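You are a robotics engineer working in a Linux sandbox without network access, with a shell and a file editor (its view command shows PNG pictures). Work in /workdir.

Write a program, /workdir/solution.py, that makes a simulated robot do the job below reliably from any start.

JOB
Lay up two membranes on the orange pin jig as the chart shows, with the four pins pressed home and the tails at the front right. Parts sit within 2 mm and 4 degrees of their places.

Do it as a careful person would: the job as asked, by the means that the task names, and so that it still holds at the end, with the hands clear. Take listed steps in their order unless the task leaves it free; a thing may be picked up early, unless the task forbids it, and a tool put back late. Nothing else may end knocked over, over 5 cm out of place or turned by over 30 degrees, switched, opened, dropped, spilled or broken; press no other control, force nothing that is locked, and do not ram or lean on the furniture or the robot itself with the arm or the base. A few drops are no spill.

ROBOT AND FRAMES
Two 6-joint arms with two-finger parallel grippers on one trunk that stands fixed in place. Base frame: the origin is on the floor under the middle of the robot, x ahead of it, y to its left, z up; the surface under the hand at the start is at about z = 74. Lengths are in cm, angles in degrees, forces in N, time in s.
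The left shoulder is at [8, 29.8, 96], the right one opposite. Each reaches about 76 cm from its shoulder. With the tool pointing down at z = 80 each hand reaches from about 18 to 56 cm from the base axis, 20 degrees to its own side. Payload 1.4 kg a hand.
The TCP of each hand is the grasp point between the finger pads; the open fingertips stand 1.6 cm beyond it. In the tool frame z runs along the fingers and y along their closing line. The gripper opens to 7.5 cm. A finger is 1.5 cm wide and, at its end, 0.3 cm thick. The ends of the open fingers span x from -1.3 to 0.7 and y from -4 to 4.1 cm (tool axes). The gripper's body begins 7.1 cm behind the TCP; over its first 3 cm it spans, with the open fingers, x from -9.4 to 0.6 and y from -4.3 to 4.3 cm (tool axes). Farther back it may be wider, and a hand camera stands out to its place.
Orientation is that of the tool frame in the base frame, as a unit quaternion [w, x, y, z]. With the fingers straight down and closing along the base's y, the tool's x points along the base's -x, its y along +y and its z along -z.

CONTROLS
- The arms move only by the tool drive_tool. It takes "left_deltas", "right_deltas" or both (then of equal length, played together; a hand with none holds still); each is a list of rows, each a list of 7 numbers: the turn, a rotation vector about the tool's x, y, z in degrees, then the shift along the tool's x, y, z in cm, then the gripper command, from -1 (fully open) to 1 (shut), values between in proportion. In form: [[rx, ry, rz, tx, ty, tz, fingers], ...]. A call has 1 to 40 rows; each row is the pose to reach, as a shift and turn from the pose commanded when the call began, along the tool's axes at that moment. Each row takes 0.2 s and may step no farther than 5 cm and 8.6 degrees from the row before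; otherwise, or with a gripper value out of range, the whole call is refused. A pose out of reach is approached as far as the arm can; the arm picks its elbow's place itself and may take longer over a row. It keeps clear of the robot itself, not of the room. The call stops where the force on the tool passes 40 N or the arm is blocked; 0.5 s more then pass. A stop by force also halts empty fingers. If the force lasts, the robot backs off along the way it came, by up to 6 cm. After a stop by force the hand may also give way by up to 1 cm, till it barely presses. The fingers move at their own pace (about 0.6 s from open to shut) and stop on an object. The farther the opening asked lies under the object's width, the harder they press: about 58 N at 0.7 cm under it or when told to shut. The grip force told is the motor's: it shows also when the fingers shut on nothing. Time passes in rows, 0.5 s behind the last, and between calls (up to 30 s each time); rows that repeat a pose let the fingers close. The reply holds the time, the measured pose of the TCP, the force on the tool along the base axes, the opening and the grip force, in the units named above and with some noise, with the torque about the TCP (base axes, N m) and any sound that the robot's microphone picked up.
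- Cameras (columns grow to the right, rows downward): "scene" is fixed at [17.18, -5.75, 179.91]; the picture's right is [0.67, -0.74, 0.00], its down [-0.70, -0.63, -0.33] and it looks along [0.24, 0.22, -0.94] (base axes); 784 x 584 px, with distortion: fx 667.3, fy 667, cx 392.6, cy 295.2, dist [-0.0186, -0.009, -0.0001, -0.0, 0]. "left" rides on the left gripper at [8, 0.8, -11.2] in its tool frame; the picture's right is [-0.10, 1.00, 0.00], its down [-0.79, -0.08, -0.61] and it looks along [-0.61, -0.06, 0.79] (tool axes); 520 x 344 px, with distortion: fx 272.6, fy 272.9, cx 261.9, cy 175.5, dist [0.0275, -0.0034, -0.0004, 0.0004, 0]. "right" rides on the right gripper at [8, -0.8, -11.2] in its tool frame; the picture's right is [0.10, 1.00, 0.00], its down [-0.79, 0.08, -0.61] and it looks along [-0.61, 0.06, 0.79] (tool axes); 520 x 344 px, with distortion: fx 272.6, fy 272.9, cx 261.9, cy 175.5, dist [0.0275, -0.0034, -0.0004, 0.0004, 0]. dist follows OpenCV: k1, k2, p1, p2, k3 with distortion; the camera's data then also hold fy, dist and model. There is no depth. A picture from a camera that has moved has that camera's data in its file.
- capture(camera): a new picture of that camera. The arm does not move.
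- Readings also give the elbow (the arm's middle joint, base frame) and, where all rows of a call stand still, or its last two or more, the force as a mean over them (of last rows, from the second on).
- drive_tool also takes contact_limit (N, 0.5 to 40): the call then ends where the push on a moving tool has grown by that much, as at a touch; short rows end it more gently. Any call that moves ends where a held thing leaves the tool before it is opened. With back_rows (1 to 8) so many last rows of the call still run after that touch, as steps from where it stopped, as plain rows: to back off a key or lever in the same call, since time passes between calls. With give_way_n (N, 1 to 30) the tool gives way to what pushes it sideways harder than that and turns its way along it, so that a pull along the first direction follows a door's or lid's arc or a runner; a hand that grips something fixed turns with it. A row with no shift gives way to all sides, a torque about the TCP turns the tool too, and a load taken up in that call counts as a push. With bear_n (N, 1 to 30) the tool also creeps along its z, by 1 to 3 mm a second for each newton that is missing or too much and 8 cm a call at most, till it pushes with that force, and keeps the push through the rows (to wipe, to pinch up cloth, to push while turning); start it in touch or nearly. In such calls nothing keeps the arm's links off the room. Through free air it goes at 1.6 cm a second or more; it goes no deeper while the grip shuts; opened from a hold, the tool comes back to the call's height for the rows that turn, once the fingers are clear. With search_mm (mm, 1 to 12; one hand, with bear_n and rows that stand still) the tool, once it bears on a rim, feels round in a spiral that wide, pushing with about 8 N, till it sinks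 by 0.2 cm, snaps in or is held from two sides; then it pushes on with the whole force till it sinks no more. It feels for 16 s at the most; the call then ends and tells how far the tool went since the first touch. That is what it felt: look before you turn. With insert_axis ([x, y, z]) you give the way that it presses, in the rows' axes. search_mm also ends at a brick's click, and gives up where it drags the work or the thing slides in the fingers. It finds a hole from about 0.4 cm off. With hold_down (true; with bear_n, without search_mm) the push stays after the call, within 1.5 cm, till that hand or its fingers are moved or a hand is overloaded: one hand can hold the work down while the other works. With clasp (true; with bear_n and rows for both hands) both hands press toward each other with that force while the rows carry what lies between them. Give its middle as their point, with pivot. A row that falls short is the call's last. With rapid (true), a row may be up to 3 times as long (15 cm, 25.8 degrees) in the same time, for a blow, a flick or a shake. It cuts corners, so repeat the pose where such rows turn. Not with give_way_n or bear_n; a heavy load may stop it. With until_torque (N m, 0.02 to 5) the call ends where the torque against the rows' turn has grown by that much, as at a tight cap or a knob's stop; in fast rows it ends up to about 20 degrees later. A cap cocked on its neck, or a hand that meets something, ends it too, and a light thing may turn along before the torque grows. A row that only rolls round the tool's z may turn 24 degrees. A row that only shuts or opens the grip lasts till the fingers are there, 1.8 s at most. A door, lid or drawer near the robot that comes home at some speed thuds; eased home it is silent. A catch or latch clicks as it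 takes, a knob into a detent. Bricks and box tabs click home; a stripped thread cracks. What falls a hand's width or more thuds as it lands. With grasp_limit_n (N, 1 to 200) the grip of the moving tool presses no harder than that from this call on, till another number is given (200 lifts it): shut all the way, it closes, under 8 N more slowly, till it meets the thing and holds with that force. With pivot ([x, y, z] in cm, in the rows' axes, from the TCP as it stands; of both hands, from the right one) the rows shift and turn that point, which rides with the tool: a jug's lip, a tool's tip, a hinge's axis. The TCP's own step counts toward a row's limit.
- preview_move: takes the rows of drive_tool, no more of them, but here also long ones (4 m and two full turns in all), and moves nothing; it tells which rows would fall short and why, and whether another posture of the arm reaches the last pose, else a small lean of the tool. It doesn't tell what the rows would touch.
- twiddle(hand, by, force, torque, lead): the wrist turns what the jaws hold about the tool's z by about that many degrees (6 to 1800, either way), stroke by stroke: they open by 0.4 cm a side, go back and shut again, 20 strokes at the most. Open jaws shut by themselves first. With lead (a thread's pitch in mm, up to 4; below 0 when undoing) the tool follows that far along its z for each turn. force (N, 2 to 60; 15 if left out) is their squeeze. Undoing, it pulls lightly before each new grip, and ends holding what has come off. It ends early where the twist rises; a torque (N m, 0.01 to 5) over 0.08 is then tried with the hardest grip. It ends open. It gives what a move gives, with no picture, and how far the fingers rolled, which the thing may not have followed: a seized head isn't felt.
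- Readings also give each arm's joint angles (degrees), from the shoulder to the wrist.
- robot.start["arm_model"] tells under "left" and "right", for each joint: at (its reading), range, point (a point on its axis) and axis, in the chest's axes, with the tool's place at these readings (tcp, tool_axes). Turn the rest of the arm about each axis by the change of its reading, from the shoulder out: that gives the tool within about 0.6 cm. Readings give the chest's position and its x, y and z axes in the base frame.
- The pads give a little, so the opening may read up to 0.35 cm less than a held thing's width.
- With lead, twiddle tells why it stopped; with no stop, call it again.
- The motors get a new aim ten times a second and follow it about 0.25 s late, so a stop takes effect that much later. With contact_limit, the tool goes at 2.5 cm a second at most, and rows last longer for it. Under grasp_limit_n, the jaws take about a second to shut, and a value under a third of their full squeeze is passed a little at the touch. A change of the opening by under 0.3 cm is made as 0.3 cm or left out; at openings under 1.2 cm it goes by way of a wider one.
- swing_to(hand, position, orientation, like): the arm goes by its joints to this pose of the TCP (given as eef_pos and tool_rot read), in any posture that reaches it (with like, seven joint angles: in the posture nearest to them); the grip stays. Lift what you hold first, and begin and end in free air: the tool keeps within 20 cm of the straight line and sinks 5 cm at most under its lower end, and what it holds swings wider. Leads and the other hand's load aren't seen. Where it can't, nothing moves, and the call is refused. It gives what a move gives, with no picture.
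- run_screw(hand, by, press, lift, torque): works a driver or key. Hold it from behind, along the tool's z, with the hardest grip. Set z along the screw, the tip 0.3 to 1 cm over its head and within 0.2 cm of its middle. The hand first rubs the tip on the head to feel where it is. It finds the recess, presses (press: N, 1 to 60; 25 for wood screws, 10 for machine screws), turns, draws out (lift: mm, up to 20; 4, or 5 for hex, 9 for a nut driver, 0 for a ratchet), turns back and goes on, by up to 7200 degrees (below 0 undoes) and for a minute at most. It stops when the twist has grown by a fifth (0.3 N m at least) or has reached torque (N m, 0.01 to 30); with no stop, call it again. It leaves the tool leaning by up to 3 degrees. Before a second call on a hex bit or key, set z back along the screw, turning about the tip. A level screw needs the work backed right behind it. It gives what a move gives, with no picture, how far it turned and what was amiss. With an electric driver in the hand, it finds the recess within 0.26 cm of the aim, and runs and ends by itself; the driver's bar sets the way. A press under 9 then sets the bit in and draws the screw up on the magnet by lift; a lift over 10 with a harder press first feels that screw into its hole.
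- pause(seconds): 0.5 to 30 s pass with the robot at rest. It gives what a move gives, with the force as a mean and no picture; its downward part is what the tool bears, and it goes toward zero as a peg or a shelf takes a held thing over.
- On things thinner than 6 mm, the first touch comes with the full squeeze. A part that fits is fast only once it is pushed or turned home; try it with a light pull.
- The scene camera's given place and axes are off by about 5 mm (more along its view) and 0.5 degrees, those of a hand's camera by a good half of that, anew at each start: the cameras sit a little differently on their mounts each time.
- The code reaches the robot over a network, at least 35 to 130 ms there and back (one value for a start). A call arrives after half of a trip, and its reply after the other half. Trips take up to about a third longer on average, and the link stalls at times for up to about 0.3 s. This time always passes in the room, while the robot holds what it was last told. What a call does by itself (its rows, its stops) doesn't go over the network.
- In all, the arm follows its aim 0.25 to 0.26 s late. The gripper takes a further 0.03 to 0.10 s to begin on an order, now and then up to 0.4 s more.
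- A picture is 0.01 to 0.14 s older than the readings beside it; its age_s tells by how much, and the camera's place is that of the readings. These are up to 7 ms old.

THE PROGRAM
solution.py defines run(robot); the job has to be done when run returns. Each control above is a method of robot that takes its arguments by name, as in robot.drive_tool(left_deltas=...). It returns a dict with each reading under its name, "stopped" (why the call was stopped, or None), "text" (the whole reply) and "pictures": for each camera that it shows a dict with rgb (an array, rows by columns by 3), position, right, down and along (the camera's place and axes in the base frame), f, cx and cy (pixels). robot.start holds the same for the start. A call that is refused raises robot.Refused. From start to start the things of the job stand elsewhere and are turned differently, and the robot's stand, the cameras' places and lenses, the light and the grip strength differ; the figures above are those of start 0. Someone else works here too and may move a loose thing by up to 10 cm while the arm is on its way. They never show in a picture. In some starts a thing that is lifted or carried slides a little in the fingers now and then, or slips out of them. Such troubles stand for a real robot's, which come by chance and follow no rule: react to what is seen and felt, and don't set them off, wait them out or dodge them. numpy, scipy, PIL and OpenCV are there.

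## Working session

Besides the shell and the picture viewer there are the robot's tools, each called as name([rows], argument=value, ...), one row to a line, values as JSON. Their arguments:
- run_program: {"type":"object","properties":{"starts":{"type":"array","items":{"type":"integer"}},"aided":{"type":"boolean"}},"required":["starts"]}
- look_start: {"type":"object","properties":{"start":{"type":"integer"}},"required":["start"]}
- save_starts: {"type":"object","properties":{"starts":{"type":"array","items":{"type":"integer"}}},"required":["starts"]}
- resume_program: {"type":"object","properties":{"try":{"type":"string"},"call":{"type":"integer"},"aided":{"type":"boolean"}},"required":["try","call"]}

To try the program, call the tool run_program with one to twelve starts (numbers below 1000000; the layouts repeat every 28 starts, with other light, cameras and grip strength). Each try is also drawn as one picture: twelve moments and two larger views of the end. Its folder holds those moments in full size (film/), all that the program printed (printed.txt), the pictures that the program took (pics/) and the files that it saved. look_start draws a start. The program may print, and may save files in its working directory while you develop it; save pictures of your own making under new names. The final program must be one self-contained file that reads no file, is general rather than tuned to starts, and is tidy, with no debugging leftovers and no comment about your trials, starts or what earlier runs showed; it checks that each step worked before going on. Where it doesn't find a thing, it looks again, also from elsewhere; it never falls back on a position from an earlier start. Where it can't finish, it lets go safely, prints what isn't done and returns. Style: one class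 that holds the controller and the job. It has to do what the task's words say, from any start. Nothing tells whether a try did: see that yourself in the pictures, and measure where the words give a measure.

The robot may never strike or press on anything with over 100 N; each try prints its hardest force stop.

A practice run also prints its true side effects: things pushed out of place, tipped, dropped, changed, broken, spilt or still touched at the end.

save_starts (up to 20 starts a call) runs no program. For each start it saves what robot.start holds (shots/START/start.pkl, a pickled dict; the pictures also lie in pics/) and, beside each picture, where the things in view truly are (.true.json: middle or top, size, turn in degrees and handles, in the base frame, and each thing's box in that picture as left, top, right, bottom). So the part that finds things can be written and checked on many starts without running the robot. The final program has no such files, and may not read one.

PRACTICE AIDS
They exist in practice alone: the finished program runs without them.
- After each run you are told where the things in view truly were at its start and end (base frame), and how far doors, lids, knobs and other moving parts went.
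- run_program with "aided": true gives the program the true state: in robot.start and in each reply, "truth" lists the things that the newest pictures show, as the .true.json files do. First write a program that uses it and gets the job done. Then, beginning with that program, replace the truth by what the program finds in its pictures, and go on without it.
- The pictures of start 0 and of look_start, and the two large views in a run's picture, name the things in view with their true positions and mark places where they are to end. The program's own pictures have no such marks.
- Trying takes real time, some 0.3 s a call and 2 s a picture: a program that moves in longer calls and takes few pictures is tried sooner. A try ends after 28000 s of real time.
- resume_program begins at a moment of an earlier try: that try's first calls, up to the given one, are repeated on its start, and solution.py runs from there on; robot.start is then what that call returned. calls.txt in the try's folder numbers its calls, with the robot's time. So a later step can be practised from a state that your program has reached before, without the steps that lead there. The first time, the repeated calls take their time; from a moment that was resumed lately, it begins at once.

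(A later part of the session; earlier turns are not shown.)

```bash
cd /workdir; ls; wc -l p1_vision.py p2_arm.py p3_job.py devwrap.py; cat p1_vision.py
```

```text
__pycache__
base.py
bench.py
core.py
dev.py
devwrap.py
exp1.py
kin.py
mk.sh
mont.py
old
old2
p1_vision.py
p2_arm.py
p3_job.py
pics
rep.py
runs
shots
show.py
solution.py
start0
sum.py
t1.py
t10.py
t11.py
t12.py
t13.py
t14.py
t15.py
t16.py
t17.py
t18.py
t19.py
t2.py
t20.py
t3.py
t4.py
t5.py
t6.py
t7.py
t8.py
t9.py
vis0.py
vis1.py
  462 p1_vision.py
   81 p2_arm.py
  823 p3_job.py
   29 devwrap.py
 1395 total
"""Lay up two keypad membranes on the pin jig.

Lengths are in cm and angles in degrees.  Poses are 4 x 4 matrices.  A part's own frame lies in
its top face: x along it toward the tails, y toward the pin holes, z up.
"""
import itertools
from types import SimpleNamespace

import cv2
import numpy as np
from numpy.linalg import inv, norm
from scipy import fft
from scipy.spatial.transform import Rotation

TABLE_Z = 74.0
PLATE_Z = 75.2                          # top of the jig and of the pin block
REST_Z = 76.05                          # a film on its rest
JIG_YAW, JIG_RADIUS = -90.0, 15.7       # tails to the right; the circle that the jig sweeps as it turns
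HALVES = ((-1.2, -4.2), (-1.2, 4.2))    # middles of the two lay-ups on the jig
HOLES = ((-7.9, 1.3), (7.9, 1.3))       # pin holes of a film
SOCKETS = (-5.1, -1.7, 1.7, 5.1)        # pin places along the block
LAYERS = ("green", "white", "clear")
PIN_DEPTH = 1.0                         # of a pin in the block, or home in its bush
GRIP_WIDTHS = {"pin": 0.8, "block": 4.0, **dict.fromkeys(LAYERS, 5.6)}
EXTENTS = {"jig": (-13, 13, 8.8), "block": (-7, 7, 2), "rest": (-9, 9, 11.8), "pin": (-0.4, 0.4, 0.4),
           "green": (-9, 12.8, 2.8), "white": (-9, 9, 2.8), "clear": (-9, 12.8, 2.8)}   # least x, most x, half width
OPEN = 7.5
FINGER = np.array([(0.5, 0.87, -1.6), (0.5, 0.25, 1.6), (0.5, 0, 1.6), (-0.72, 0, 1.6), (-3.19, 0, -1.8)])


# ---------------------------------------------------------------- poses

def pose(rotation=None, position=(0, 0, 0)):
    matrix = np.eye(4)
    if rotation is not None:
        matrix[:3, :3] = rotation
    matrix[:3, 3] = position
    return matrix


def shift(x=0.0, y=0.0, z=0.0):
    return pose(None, (x, y, z))


def turn(x=0.0, y=0.0, z=0.0):
    """The pose turned by this rotation vector."""
    return pose(cv2.Rodrigues(np.radians([x, y, z]))[0])


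def level(x, y, z, yaw):
    return shift(x, y, z) @ turn(z=yaw)


def rotation_vector(matrix):
    return Rotation.from_matrix(matrix[:3, :3]).as_rotvec(degrees=True)


def yaw_of(matrix):
    return float(np.degrees(np.arctan2(matrix[1, 0], matrix[0, 0])))


def tilt_of(matrix):
    return float(np.degrees(np.arccos(np.clip(matrix[2, 2], -1, 1))))


def wrap(angle):
    return (angle + 180) % 360 - 180


def apply(matrix, points):
    return np.asarray(points, float) @ matrix[:3, :3].T + matrix[:3, 3]


def upright(matrix):
    """The nearest proper rotation."""
    left, _, right = np.linalg.svd(matrix)
    return left @ right


def footprint(kind, margin=0.0):
    """The corners of a part."""
    low, high, half = np.array(EXTENTS[kind]) + (-margin, margin, margin)
    return np.array([(low, -half, 0), (high, -half, 0), (high, half, 0), (low, half, 0)])


def distance(first, second):
    """How far apart two poses are, seen from above."""
    return float(norm(first[:2, 3] - second[:2, 3]))


def flattened(frame, height):
    return level(*frame[:2, 3], height, yaw_of(frame))


def holes_off(frame):
    """How far the holes of a film at this pose, in the frame of its place, lie beside and above their bushes."""
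    holes = np.c_[HOLES, (0, 0)]
    miss = apply(frame, holes) - holes
    return SimpleNamespace(aside=norm(miss[:, :2], axis=1).max(), lower=miss[:, 2].min(), upper=miss[:, 2].max())


def pushed_jig(frame, spot, way):
    """Where the jig comes to lie when a spot of it is pushed along `way`."""
    step = way / 4
    for _ in range(4):
        sideways = frame[:2, :2] @ (-spot[1, 3], spot[0, 3])
        spin = sideways @ step / ((0.9 * JIG_RADIUS) ** 2 + sideways @ sideways)
        frame = shift(*(step - spin * sideways)) @ frame @ turn(z=np.degrees(spin))
    return frame


# ---------------------------------------------------------------- edge models of the parts
# A model is a table of edge points: x, y, z, the level normal toward the brighter side, and a group.

OUTLINE, DOTS, MARKS, LAID = 0, 1, 2, 3


def circle_edges(x, y, radius, bright, group, count=6):
    angle = (np.arange(count) + 0.5) * 2 * np.pi / count
    out = np.c_[np.cos(angle), np.sin(angle)]
    return np.c_[[x, y] + radius * out, np.zeros(count), -out if bright else out, np.full(count, group)]


def line_edges(start, end, group, step=0.6):
    """An edge that has its brighter side on the left."""
    start, end = np.array(start, float), np.array(end, float)
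    length = norm(end - start)
    count = max(2, round(length / step))
    along = (end - start) / length
    points = start + np.outer((np.arange(count) + 0.5) / count, end - start)
    return np.c_[points, np.tile([0, -along[1], along[0], group], (count, 1))]


def box_edges(x0, x1, y0, y1, bright, group, step=0.6):
    corners = [(x0, y0), (x1, y0), (x1, y1), (x0, y1)][::1 if bright else -1]
    return np.vstack([line_edges(corners[i - 1], corners[i], group, step) for i in range(4)])


def dot_edges(x, y, radius, bright):
    return np.vstack([circle_edges(x + 1.9 * i, y + 1.7 * j, radius, bright, DOTS)
                      for i in range(-3, 4) for j in (-1, 0, 1)])


def film_model(kind):
    sides = [((-8.7, -2.8), (8.3, -2.8)), ((8.7, 2.8), (-8.7, 2.8)), ((-9, 2.5), (-9, -2.5))]
    if kind == "white":
        sides += [((9, -2.3), (9, 2.5))]
    else:
        sides += [((9, -0.4), (9, 2.5)), ((9.2, -2.4), (12.7, -2.4)), ((12.7, -0.6), (9.2, -0.6)),
                  ((12.8, -2.3), (12.8, -0.7))]
    parts = [line_edges(a, b, OUTLINE) for a, b in sides]
    parts += [dot_edges(0, 0, 0.4, False) if kind == "white" else dot_edges(0, 0, 0.27, True)]
    parts += [circle_edges(x, y, 0.6, False, MARKS, 16) for x, y in HOLES]
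    return np.vstack(parts)


def jig_model():
    parts = [line_edges((-12.5, -8.8), (12.5, -8.8), OUTLINE), line_edges((12.5, 8.8), (-12.5, 8.8), OUTLINE)]
    for low, high in ((-8.4, -4.4), (-1.3, 4.0), (7.1, 8.4)):
        parts += [line_edges((13, low), (13, high), OUTLINE, 0.4), line_edges((-13, high), (-13, low), OUTLINE, 0.4)]
    for x, y in HALVES:
        parts += [dot_edges(x, y, 0.23, False)]
        for x0, x1, y0, y1 in ((9.6, 12, -2.5, -0.5), (-10.1, -9.3, 0.6, 1.8), (-10.1, -9.3, -2.2, -1),
                               (-4.6, -3.4, -3.8, -3.1)):
            parts += [box_edges(x + x0, x + x1, y + y0, y + y1, False, MARKS, 0.35)]
    return np.vstack(parts)


def block_models(eye):
    """The block as seen from `eye`: by its top edges, and by its silhouette."""
    top = MODELS["block"]
    rims = np.vstack([circle_edges(x, 0, 0.45, False, MARKS, 16) for x in SOCKETS])
    toward = [((eye[:2] - edges[:, :2]) * edges[:, 3:5]).sum(1) / norm(eye[:2] - edges[:, :2], axis=1)
              for edges in (top, rims)]
    facing, rims = toward[0] < 0, rims[toward[1] > 0.3]
    foot = top[facing] + (0, 0, TABLE_Z - PLATE_Z, 0, 0, 0)
    return np.vstack([top, rims]), np.vstack([top[~facing], foot, rims])


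def laid_edges(kind, frame):
    """The outline and dots of a film that lies at `frame` on the jig."""
    model = MODELS[kind][(MODELS[kind][:, 5] != MARKS) & (MODELS[kind][:, 0] < 9.1)]
    return np.c_[apply(frame, model[:, :3]), model[:, 3:5] @ frame[:2, :2].T, np.full(len(model), LAID)]


MODELS = {"jig": jig_model(), "block": box_edges(-7, 7, -2, 2, True, OUTLINE, 0.35),
          **{kind: film_model(kind) for kind in LAYERS}}


# ---------------------------------------------------------------- pictures

BRIGHTNESS = np.float32([0.2, 0.7, 0.1])


def make_view(picture):
    """A picture with its lens, its camera's pose as read, and its colour gradients."""
    rgb = np.asarray(picture["rgb"])[..., :3].astype(np.float32)
    smooth = cv2.GaussianBlur(rgb, (0, 0), 0.7)
    grey = smooth @ BRIGHTNESS
    scale = 1 / (8 * (cv2.GaussianBlur(grey, (0, 0), 3)[..., None] + 25))
    axes = np.array([picture["right"], picture["down"], picture["along"]], float).T
    dist = np.zeros(5) if picture.get("dist") is None else np.array(picture["dist"], float)
    return SimpleNamespace(
        rgb=rgb, grey=grey, pose=pose(upright(axes), picture["position"]), dist=dist,
        focal=np.array([picture["f"], picture.get("fy", picture["f"])]),
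        centre=np.array([picture["cx"], picture["cy"]]), hidden=np.zeros(grey.shape, np.uint8),
        gradients=(cv2.Sobel(smooth, -1, 1, 0) * scale, cv2.Sobel(smooth, -1, 0, 1) * scale))


def project(view, points):
    """Pixels of points that are given in the camera's frame."""
    depth = np.maximum(points[..., 2], 0.1)
    x, y = np.clip(points[..., 0] / depth, -1.8, 1.8), np.clip(points[..., 1] / depth, -1.8, 1.8)
    k1, k2, p1, p2, _ = view.dist
    r2 = x * x + y * y
    gain = 1 + r2 * (k1 + k2 * r2)
    bent = np.stack([x * gain + 2 * p1 * x * y + p2 * (r2 + 2 * x * x),
                     y * gain + 2 * p2 * x * y + p1 * (r2 + 2 * y * y)], -1)
    return bent * view.focal + view.centre


def rays(view, pixels):
    """Directions in the camera's frame, with z = 1."""
    lens = np.array([[view.focal[0], 0, view.centre[0]], [0, view.focal[1], view.centre[1]], [0, 0, 1]])
    flat = cv2.undistortPoints(np.asarray(pixels, float).reshape(-1, 1, 2), lens, view.dist)[:, 0]
    return np.c_[flat, np.ones(len(flat))]


def sample(image, pixels):
    pixels = np.asarray(pixels, np.float32)
    grid = pixels if pixels.ndim == 3 else pixels[None]
    values = cv2.remap(image, grid[..., 0], grid[..., 1], cv2.INTER_LINEAR, borderMode=cv2.BORDER_REPLICATE)
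    return values if pixels.ndim == 3 else values[0]


def in_sight(view, pixels, margin=2):
    rows, columns = view.grey.shape
    inside = ((pixels >= margin) & (pixels <= (columns - 1 - margin, rows - 1 - margin))).all(-1)
    return inside & (sample(view.hidden, pixels) == 0)


def hide(view, frame, points, margin=3):
    """Mark the outline of these points (of a frame given in the camera's) as hidden."""
    hull = cv2.convexHull(np.round(project(view, apply(frame, points))).astype(np.int32))
    cv2.fillConvexPoly(view.hidden, hull, 255)
    cv2.polylines(view.hidden, [hull], True, 255, 2 * margin + 1)


def hide_fingers(view, tool, width):
    for side in (-1, 1):
        for piece in (((0.5, 0, 1.6), (0.5, 0.25, 1.6), (-0.6, 0, 1.6), (0.5, 0.85, -1.6), (-9.4, 0, -7.1)),
                      ((0.5, 0, -1.6), (0.5, 0.85, -1.6), (0.5, 2.4, -5), (0.5, 2.7, -6.3), (0.5, 2.4, -9),
                       (-9.4, 0, -7.1))):
            hide(view, tool, [(x, side * (width / 2 + y), z) for x, y, z in piece])
    hide(view, tool, [(0.5, y, z) for y in (-4.5, 4.5) for z in (-6.3, -9.5)])


def plane_pixels(view, plane, half, density):
    """Pixels of a square grid in a plane (given in the camera's frame)."""
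    xs, ys = (np.arange(-round(h * density), round(h * density) + 1) / density for h in half)
    x, y = np.meshgrid(xs, ys)
    return project(view, apply(plane, np.dstack([x, y, 0 * x])))


def colours_at(view, frame, points):
    """The colours at those of the points that can be seen."""
    pixels = project(view, apply(frame, points))
    return sample(view.rgb, pixels)[in_sight(view, pixels)] + 5


def edge_matches(view, points, across, reach, signed):
    """For each edge point: its pixel, its normal, and how far along that the picture's edge lies."""
    pixels = project(view, points)
    steps = project(view, points + 0.05 * across[0]) - pixels
    tangent = project(view, points + 0.05 * across[1]) - pixels
    normal = tangent[:, ::-1] * (1, -1) / (norm(tangent, axis=1)[:, None] + 1e-9)
    per_cm = (steps * normal).sum(1) / 0.05
    normal *= np.sign(per_cm)[:, None]
    span = np.maximum(reach * abs(per_cm), 2.0)
    places = np.linspace(-1, 1, 25)
    line = pixels[:, None] + (span[:, None] * places)[..., None] * normal[:, None]
    right, down = (sample(gradient, line) for gradient in view.gradients)
    change = right * normal[:, :1, None] + down * normal[:, 1:, None]
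    rise = np.sqrt((change ** 2).mean(-1)) * np.where(signed[:, None], np.sign(change @ BRIGHTNESS), 1)
    middle, steepest = rise[:, 1:-1], np.sqrt((right ** 2 + down ** 2).mean(-1))[:, 1:-1]
    peak = (middle >= rise[:, :-2]) & (middle > rise[:, 2:]) & (middle > 0.7 * steepest)
    merit = peak * np.sqrt(np.maximum(middle, 0)) * np.exp(-places[1:-1] ** 2)
    best, rows = merit.argmax(1), np.arange(len(points))
    before, at, after = rise[rows, best], rise[rows, best + 1], rise[rows, best + 2]
    fine = (after - before) / np.maximum(2 * (2 * at - before - after), 1e-9)
    offset = (places[best + 1] + np.clip(fine, -0.5, 0.5) * (places[1] - places[0])) * span
    strength = np.where(peak[rows, best], at, 0)
    return pixels, normal, offset, strength, span


def track(view, frame, model, doubt=(1.5, 1.5, 5, 1, 1, 0.5), signed=True):
    """Fit a model's pose (in the camera's frame) to the edges near it.

    `doubt` tells how far the given pose may be off: three turns, then three shifts.  Unless
    `signed`, either side of an outline or dot may be the brighter one."""
    points, outward, groups = model[:, :3], np.c_[model[:, 3:5], np.zeros(len(model))], model[:, 5]
    sideways = np.cross([0, 0, 1], outward)
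    stiffness = np.diag(1 / np.r_[np.radians(doubt[:3]), doubt[3:]] ** 2)
    signed = (groups == MARKS) | (signed & (groups != LAID))
    moved = np.zeros(6)
    for reach in (0.6, 0.4, 0.25, 0.15, 0.15):
        across = (outward @ frame[:3, :3].T, sideways @ frame[:3, :3].T)
        pixels, normal, offset, strength, span = edge_matches(view, apply(frame, points), across, reach, signed)
        seen = in_sight(view, pixels)
        found = seen & (strength > 0.008)
        if found.sum() < 10:
            return None
        inside = apply(frame, points[found])
        pull = normal[found] * view.focal / inside[:, 2:]
        slope = np.c_[pull, -(pull * inside[:, :2]).sum(1) / inside[:, 2]] @ frame[:3, :3]
        jacobian = np.c_[np.cross(points[found], slope), slope]
        trust = np.clip(strength[found] / 0.03, 0, 1) / 0.5 ** 2
        step, weight = np.zeros(6), trust
        for softness in (0.8, 0.4, 0.25, 0.18):
            miss = offset[found] - jacobian @ step
            weight = trust / (1 + (miss / (softness * span[found])) ** 2) ** 2
            information = jacobian.T @ (weight[:, None] * jacobian)
            step = np.linalg.solve(information + stiffness, jacobian.T @ (weight * offset[found]) - stiffness @ moved)
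        moved += step
        frame = frame @ pose(cv2.Rodrigues(step[:3])[0], step[3:])
    hit = found & (abs(offset) < 1.0)
    share = [hit[groups == group].sum() / max(1, seen[groups == group].sum()) for group in (OUTLINE, DOTS, MARKS, LAID)]
    worth = np.where(groups == MARKS, 2, 1)
    return SimpleNamespace(frame=frame, hit=hit, seen=seen, share=share, fit=hit.sum() / seen.sum(), shown=seen.mean(),
                           score=float(worth @ (2.3 * hit - 1.3 * seen)))


def best_fit(fits):
    return max(filter(None, fits), key=lambda fit: fit.score, default=None)


def search(view, planes, kind, model, radius, yaws, count=8, density=4):
    """The best few rough poses of a part in these planes, within `radius` (x, y) of their origins."""
    half = np.array(radius, float) + norm(model[:, :2], axis=1).max() + 1
    middle = np.round(half * density).astype(int)
    shape = [fft.next_fast_len(2 * n + 1) for n in middle[::-1]]
    low = middle - np.round(np.array(radius) * density).astype(int)
    window = (slice(low[1], 2 * middle[1] - low[1] + 1), slice(low[0], 2 * middle[0] - low[0] + 1))
    waves = np.add.outer(fft.fftfreq(shape[0]) ** 2, fft.fftfreq(shape[1]) ** 2)
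    blur = np.exp(-2 * (np.pi * 0.7) ** 2 * waves).astype(np.float32) / len(model)
    templates = []
    for spin in np.exp(1j * np.radians(yaws)):
        places = (model[:, 0] + 1j * model[:, 1]) * spin * density
        template = np.zeros(shape, np.complex64)
        np.add.at(template, (np.round(places.imag).astype(int), np.round(places.real).astype(int)),
                  (model[:, 3] + 1j * model[:, 4]) * spin)
        templates.append(blur * np.conj(fft.fft2(template)))
    results = []
    for plane in planes:
        pixels = plane_pixels(view, plane, middle / density, 2 * density)
        grey = cv2.GaussianBlur(np.log(sample(view.grey, pixels) + 25), (0, 0), 1.2)[::2, ::2]
        field = (cv2.Sobel(grey, -1, 1, 0) + 1j * cv2.Sobel(grey, -1, 0, 1)) / 8
        field *= in_sight(view, pixels[::2, ::2]) / (abs(field) + 0.03)
        spectrum = fft.fft2(field.astype(np.complex64), shape)
        scores = np.array([fft.ifft2(spectrum * template).real[window] for template in templates])
        for _ in range(2 * count):
            index, row, column = np.unravel_index(scores.argmax(), scores.shape)
            frame = plane @ level(*((low + (column, row) - middle) / density), 0, yaws[index])
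            alike, gap = abs(wrap(np.array(yaws) - yaws[index])) < 15, density
            if kind_fits(view, frame, kind):
                results.append((float(scores[index, row, column]), frame))
            else:
                alike, gap = slice(None), 3 * density
            scores[alike, max(0, row - gap):row + gap + 1, max(0, column - gap):column + gap + 1] = -1
    return [frame for _, frame in sorted(results, key=lambda result: -result[0])[:count + len(planes) // 3]]


def kind_fits(view, frame, kind):
    """Whether the colour of a fitted part is that of its kind; glare may whiten much of it."""
    if kind == "block":
        points = [(x, y, 0) for x in np.linspace(-6.4, 6.4, 9) for y in (-1.5, 1.5)]
    elif kind == "jig":
        points = [(x, y, 0) for x in np.linspace(-12, 12, 13) for y in (-8.3, 0, 8)]
    else:
        points = [(x, y, 0) for x in np.arange(-6.65, 7, 1.9) for y in (-2.45, -0.85, 0.85, 2.45)]
    red, green, blue = colours_at(view, frame, points).T
    if len(red) < 4:
        return False
    if kind == "jig":
        return np.percentile(red / np.maximum(green, blue), 70) > 1.25
    if kind == "block":
        return np.median(green / red) < 1.3 and np.median(red / blue) < 1.35 and np.median(green) > 80
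    return (np.percentile(green ** 2 / (red * blue), 70) > 1.45) == (kind == "green")


def tab_is_missing(view, frame):
    """Whether the picture lacks the blue tab where a clear film at this pose would have it."""
    _, green, blue = colours_at(view, frame, [(x, y, 0) for x in (11.7, 12.1, 12.5) for y in (-2, -1.5, -1)]).T
    return len(blue) > 4 and np.percentile(blue / green, 70) < 1.12


def find(view, kind, near, radius, yaws, model=None, spread=0):
    """The best fit of a part within `radius` of a pose (base frame), or None.

    With a `spread`, planes that are tilted by so many degrees, and higher and lower ones, are tried too."""
    model = MODELS[kind] if model is None else model
    expected = inv(view.pose) @ near
    planes = [expected @ shift(z=1.4 * up) @ turn(spread * x, spread * y)
              for x, y, up in itertools.product((0, -1, 1) if spread else (0,), repeat=3)]
    lean, height = (spread, 1.5) if spread else (1.5, 0.6)
    doubt, fits = (lean, lean, 8, 2, 2, height), []
    for frame in search(view, planes, kind, model, radius, yaws) + [expected]:
        for edges in block_models(inv(frame)[:3, 3]) if kind == "block" else [model]:
            fit = track(view, frame, edges, doubt)
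            fit = track(view, fit.frame, edges, doubt) if fit and fit.fit > 0.3 else None
            if fit and kind_fits(view, fit.frame, kind):
                moved = inv(expected) @ fit.frame
                fit.score -= (tilt_of(moved) / lean) ** 2 + (moved[2, 3] / height) ** 2 + 4 * min(norm(moved[:2, 3]), 3)
                fit.score -= 8 * (moved[0, 0] < 0)
                fits += [fit] if tilt_of(moved) < 8 + 2 * spread else []
    return best_fit(fits)


def find_fingers(view, width):
    """The tool's pose in the camera's frame, as the open fingers' outlines show it; or None."""
    tips, edges = apply(view.tool, (0, 0, 1.6)), []
    for side in (-1, 1):
        corners = apply(view.tool, FINGER * (1, side, 1) + (0, side * width / 2, 0))
        for start, end, count in zip(corners, corners[1:], (12, 3, 6, 10)):
            along = end[:2] / end[2] - start[:2] / start[2]
            across = np.r_[side * along[::-1] * (1, -1) / norm(along), OUTLINE]
            points = start - tips + np.outer((np.arange(count) + 0.5) / count, end - start)
            edges.append(np.c_[points, np.tile(across, (count, 1))])
    fits = [track(view, shift(*tips) @ shift(x, y), np.vstack(edges), (0.3, 0.3, 0.5, 0.5, 0.5, 0.6), signed=False)
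            for x in (0, -0.35, 0.35) for y in (0, -0.25, 0.25)]
    fit = best_fit(fits)
    return shift(*(fit.frame[:3, 3] - tips)) @ view.tool if fit and fit.fit > 0.7 else None


def find_pin(view, middle, radius, step):
    """The foot of the likeliest pin that stands on the table within `radius` of `middle`, and how well it shows."""
    x, y = np.meshgrid(*(centre + np.arange(-half, half + step / 2, step) for centre, half in zip(middle, radius)))
    feet, camera = np.dstack([x, y, 0 * x + TABLE_Z]), inv(view.pose)
    away = (feet - view.pose[:3, 3]) * (1, 1, 0)
    away /= norm(away, axis=2)[..., None] + 1e-9
    side = np.cross(away, (0, 0, 1))
    pixels = project(view, apply(camera, feet))
    colour, free = np.log(view.rgb + 10), in_sight(view, pixels)
    if free.sum() < 20:
        return None, 0
    red, green, _ = np.moveaxis(colour - np.median(sample(colour, pixels)[free], axis=0), 2, 0)
    unlike_table = np.clip(np.maximum(red / 0.5, (red - green) / 0.2), 0, 1).astype(np.float32)

    def mean(places, unseen):
        values = []
        for out, across, up in places:
            pixels = project(view, apply(camera, feet + out * away + across * side + (0, 0, up)))
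            values.append(np.where(in_sight(view, pixels), sample(unlike_table, pixels), unseen))
        return np.mean(values, axis=0)

    body = mean([(0, across, up) for across in (-0.28, 0, 0.28) for up in (0, 0.7, 1.4, 2.1)]
                + [(-0.3, 0, 0), (0, 0, 2.5), (0, 0, 2.8)], 0)
    flanks = [mean([(0, across, up) for up in (0, 0.7, 1.4, 2.1, 2.8)], 0.3) for across in (-0.58, 0.58)]
    ends = mean([(-0.6, 0, 0), (-0.8, 0, 0), (0.25, 0, 3), (0.5, 0, 3)], 0.3)
    score = cv2.GaussianBlur(body - 0.7 * np.maximum(*flanks) - 0.4 * ends, (0, 0), 0.06 / step)
    best = np.unravel_index(score.argmax(), score.shape)
    return feet[best], score[best]
```

```bash
cd /workdir; cat p2_arm.py; cat devwrap.py; cat mk.sh
```

```text
# ---------------------------------------------------------------- the arms

DOWN = turn(y=180)      # fingers straight down, the camera toward -x


def arm_geometry(model, chest):
    """Link lengths and joint ranges of one arm, from its model."""
    used = [0, 1, 3, 4, 5, 6]
    base, shoulder, elbow, wrist, _, roll = np.array(model["point"], float)[used]
    axes, reading = np.array(model["axis"], float)[used], np.array(model["at"], float)[used]
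    tool = pose(upright(np.array(model["tool_axes"], float).T), model["tcp"])
    side = np.array(model["point"], float)[5]
    centre = roll + axes[5] * ((side - roll) @ axes[5])
    upper, fore = elbow - shoulder, wrist - elbow
    bend = np.degrees(np.arccos(upper @ fore / norm(upper) / norm(fore)))
    return SimpleNamespace(
        base=np.r_[base[:2], shoulder[2]] + chest, sign=np.sign(axes[0][2]), shoulder=norm((shoulder - base)[:2]),
        upper=norm(upper), fore=norm(fore), kink=reading[2] - bend, drop=norm(centre - wrist),
        centre=apply(inv(tool), centre), ranges=np.array(model["range"], float)[used])


def wrist_pose(heading, pitch, sideways, roll):
    return turn(z=heading) @ turn(y=-pitch) @ turn(x=sideways) @ DOWN @ turn(z=roll)


def wrist_angles(arm, tool):
    """The angles that `wrist_pose` takes for this tool pose."""
    centre = apply(tool, arm.centre) - arm.base
    heading = np.degrees(np.arctan2(centre[1], centre[0]))
    local = turn(z=-heading) @ tool
    pitch, sideways = np.degrees([np.arctan2(local[0, 2], -local[2, 2]), np.arcsin(np.clip(local[1, 2], -1, 1))])
    return np.array([heading, pitch, sideways, yaw_of(wrist_pose(0, pitch, sideways, 0).T @ local)])


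def joints_for(arm, tool):
    """Joint angles for a tool pose, and the slack to the nearest limit: degrees, or 3.5 a cm of reach."""
    centre = apply(tool, arm.centre) - arm.base
    heading, pitch, sideways, roll = wrist_angles(arm, tool)
    pitch = np.radians(pitch)
    out = norm(centre[:2]) - arm.shoulder - arm.drop * np.sin(pitch)
    up = centre[2] + arm.drop * np.cos(pitch)
    cosine = (out ** 2 + up ** 2 - arm.upper ** 2 - arm.fore ** 2) / (2 * arm.upper * arm.fore)
    bend = np.arccos(np.clip(cosine, -1, 1))
    lean = np.degrees(np.arctan2(out, up) - np.arctan2(arm.fore * np.sin(bend), arm.upper + arm.fore * np.cos(bend)))
    elbow = np.degrees(bend) + arm.kink
    angles = np.array([arm.sign * heading, lean, elbow, 180 - lean - elbow - np.degrees(pitch),
                       90 - arm.sign * sideways, arm.sign * roll])
    stretch = 3.5 * (arm.upper + arm.fore - 0.2 - np.hypot(out, up))
    return angles, min(stretch, (angles - arm.ranges[:, 0]).min(), (arm.ranges[:, 1] - angles).min())


def poses_between(arm, start, end, step):
    """Tool poses along a straight line, turning the way that the wrist allows."""
    first, last = wrist_angles(arm, start), wrist_angles(arm, end)
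    swing = abs(last - first) @ (0, 1, 1, 0) + abs((last - first) @ (1, 0, 0, -1))
    count = max(1, int(np.ceil(max(norm(end[:3, 3] - start[:3, 3]) / step, swing / 7))))
    return [pose(wrist_pose(*(first + share * (last - first)))[:3, :3], (start + share * (end - start))[:3, 3])
            for share in np.arange(1, count + 1) / count]


def bearing(arm, frame):
    """The direction from the shoulder to a pose, measured in that pose's frame."""
    out = frame[:2, 3] - arm.base[:2]
    return np.degrees(np.arctan2(out[1], out[0])) - yaw_of(frame)


def grip_pose(x, z, heading, pitch=0.0, roll=0.0):
    """A tool pose whose fingertips stand at (x, 0, z) of a part.

    The camera looks along `heading`; a positive `pitch` points the fingers that way too, and
    `roll` leans the tool about the part's x."""
    return shift(x, 0, z) @ turn(x=roll) @ turn(z=heading) @ turn(y=-pitch) @ DOWN @ shift(z=-1.6)


def hand_points(width):
    """The outermost points of a hand: fingertips, finger slides and camera."""
    half = width / 2
    return np.array([(x, side * y, z) for side in (-1, 1) for x, y, z in (
        (0, half + 0.3, 1.6), (0.5, half + 2.7, -6.3), (-9.4, max(half + 2.7, 4.3), -7.1), (10.4, 2.5, -10.5))])


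# ---- development wrapper
import sys, pickle, time
np.set_printoptions(precision=2, suppress=True, linewidth=200)
class Logged:
    def __init__(s,robot): s.robot=robot; s.start=robot.start; s.Refused=robot.Refused; s.log=[('start',{},robot.start)]; s.notes=[]
    def __getattr__(s,name):
        f=getattr(s.robot,name)
        def call(**k):
            r=f(**k); s.log.append((name,k,r))
            x=[l[:170] for l in r['text'].split('\n') if not l.startswith(('left_','right_','chest','t:','left j','right j','taken','stops so far','head pan'))]
            if x: print('   #',len(s.log)-1,name,x)
            return r
        return call
def _note(self,*a):
    print(len(self.robot.log)-1,*a,flush=True)
    self.robot.notes.append((len(self.robot.log)-1,a[0],[(h.error.copy(),h.load and (h.load.kind,h.load.frame.copy())) for h in self.hands],[(p.kind,p.frame.copy()) for p in getattr(self,'parts',[])],[list(x) for x in getattr(self,'stacks',[])],[getattr(h,'mount',None) for h in self.hands]))
MembraneJob.note=_note
def run(robot):
    out=sys.stdout; sys.stdout=open('out.txt','w'); R=Logged(robot); t=time.process_time()
    try:
        MembraneJob(R).run(); R.capture(camera='scene')
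    finally:
        print('cpu %.0f'%(time.process_time()-t)); sys.stdout.flush()
        for n,k,r in R.log:
            for p in r.get('pictures',{}).values(): p['rgb']=cv2.imencode('.png',np.ascontiguousarray(p['rgb']))[1]
        pickle.dump((R.log,R.notes),open('log2.pkl','wb'))
        out.write(''.join(l for l in open('out.txt') if l.startswith(('Not ','Done','The '))))
cd /workdir; cat p1_vision.py p2_arm.py > core.py; cat p1_vision.py p2_arm.py p3_job.py devwrap.py > solution.py; python3 -c "import solution"
```

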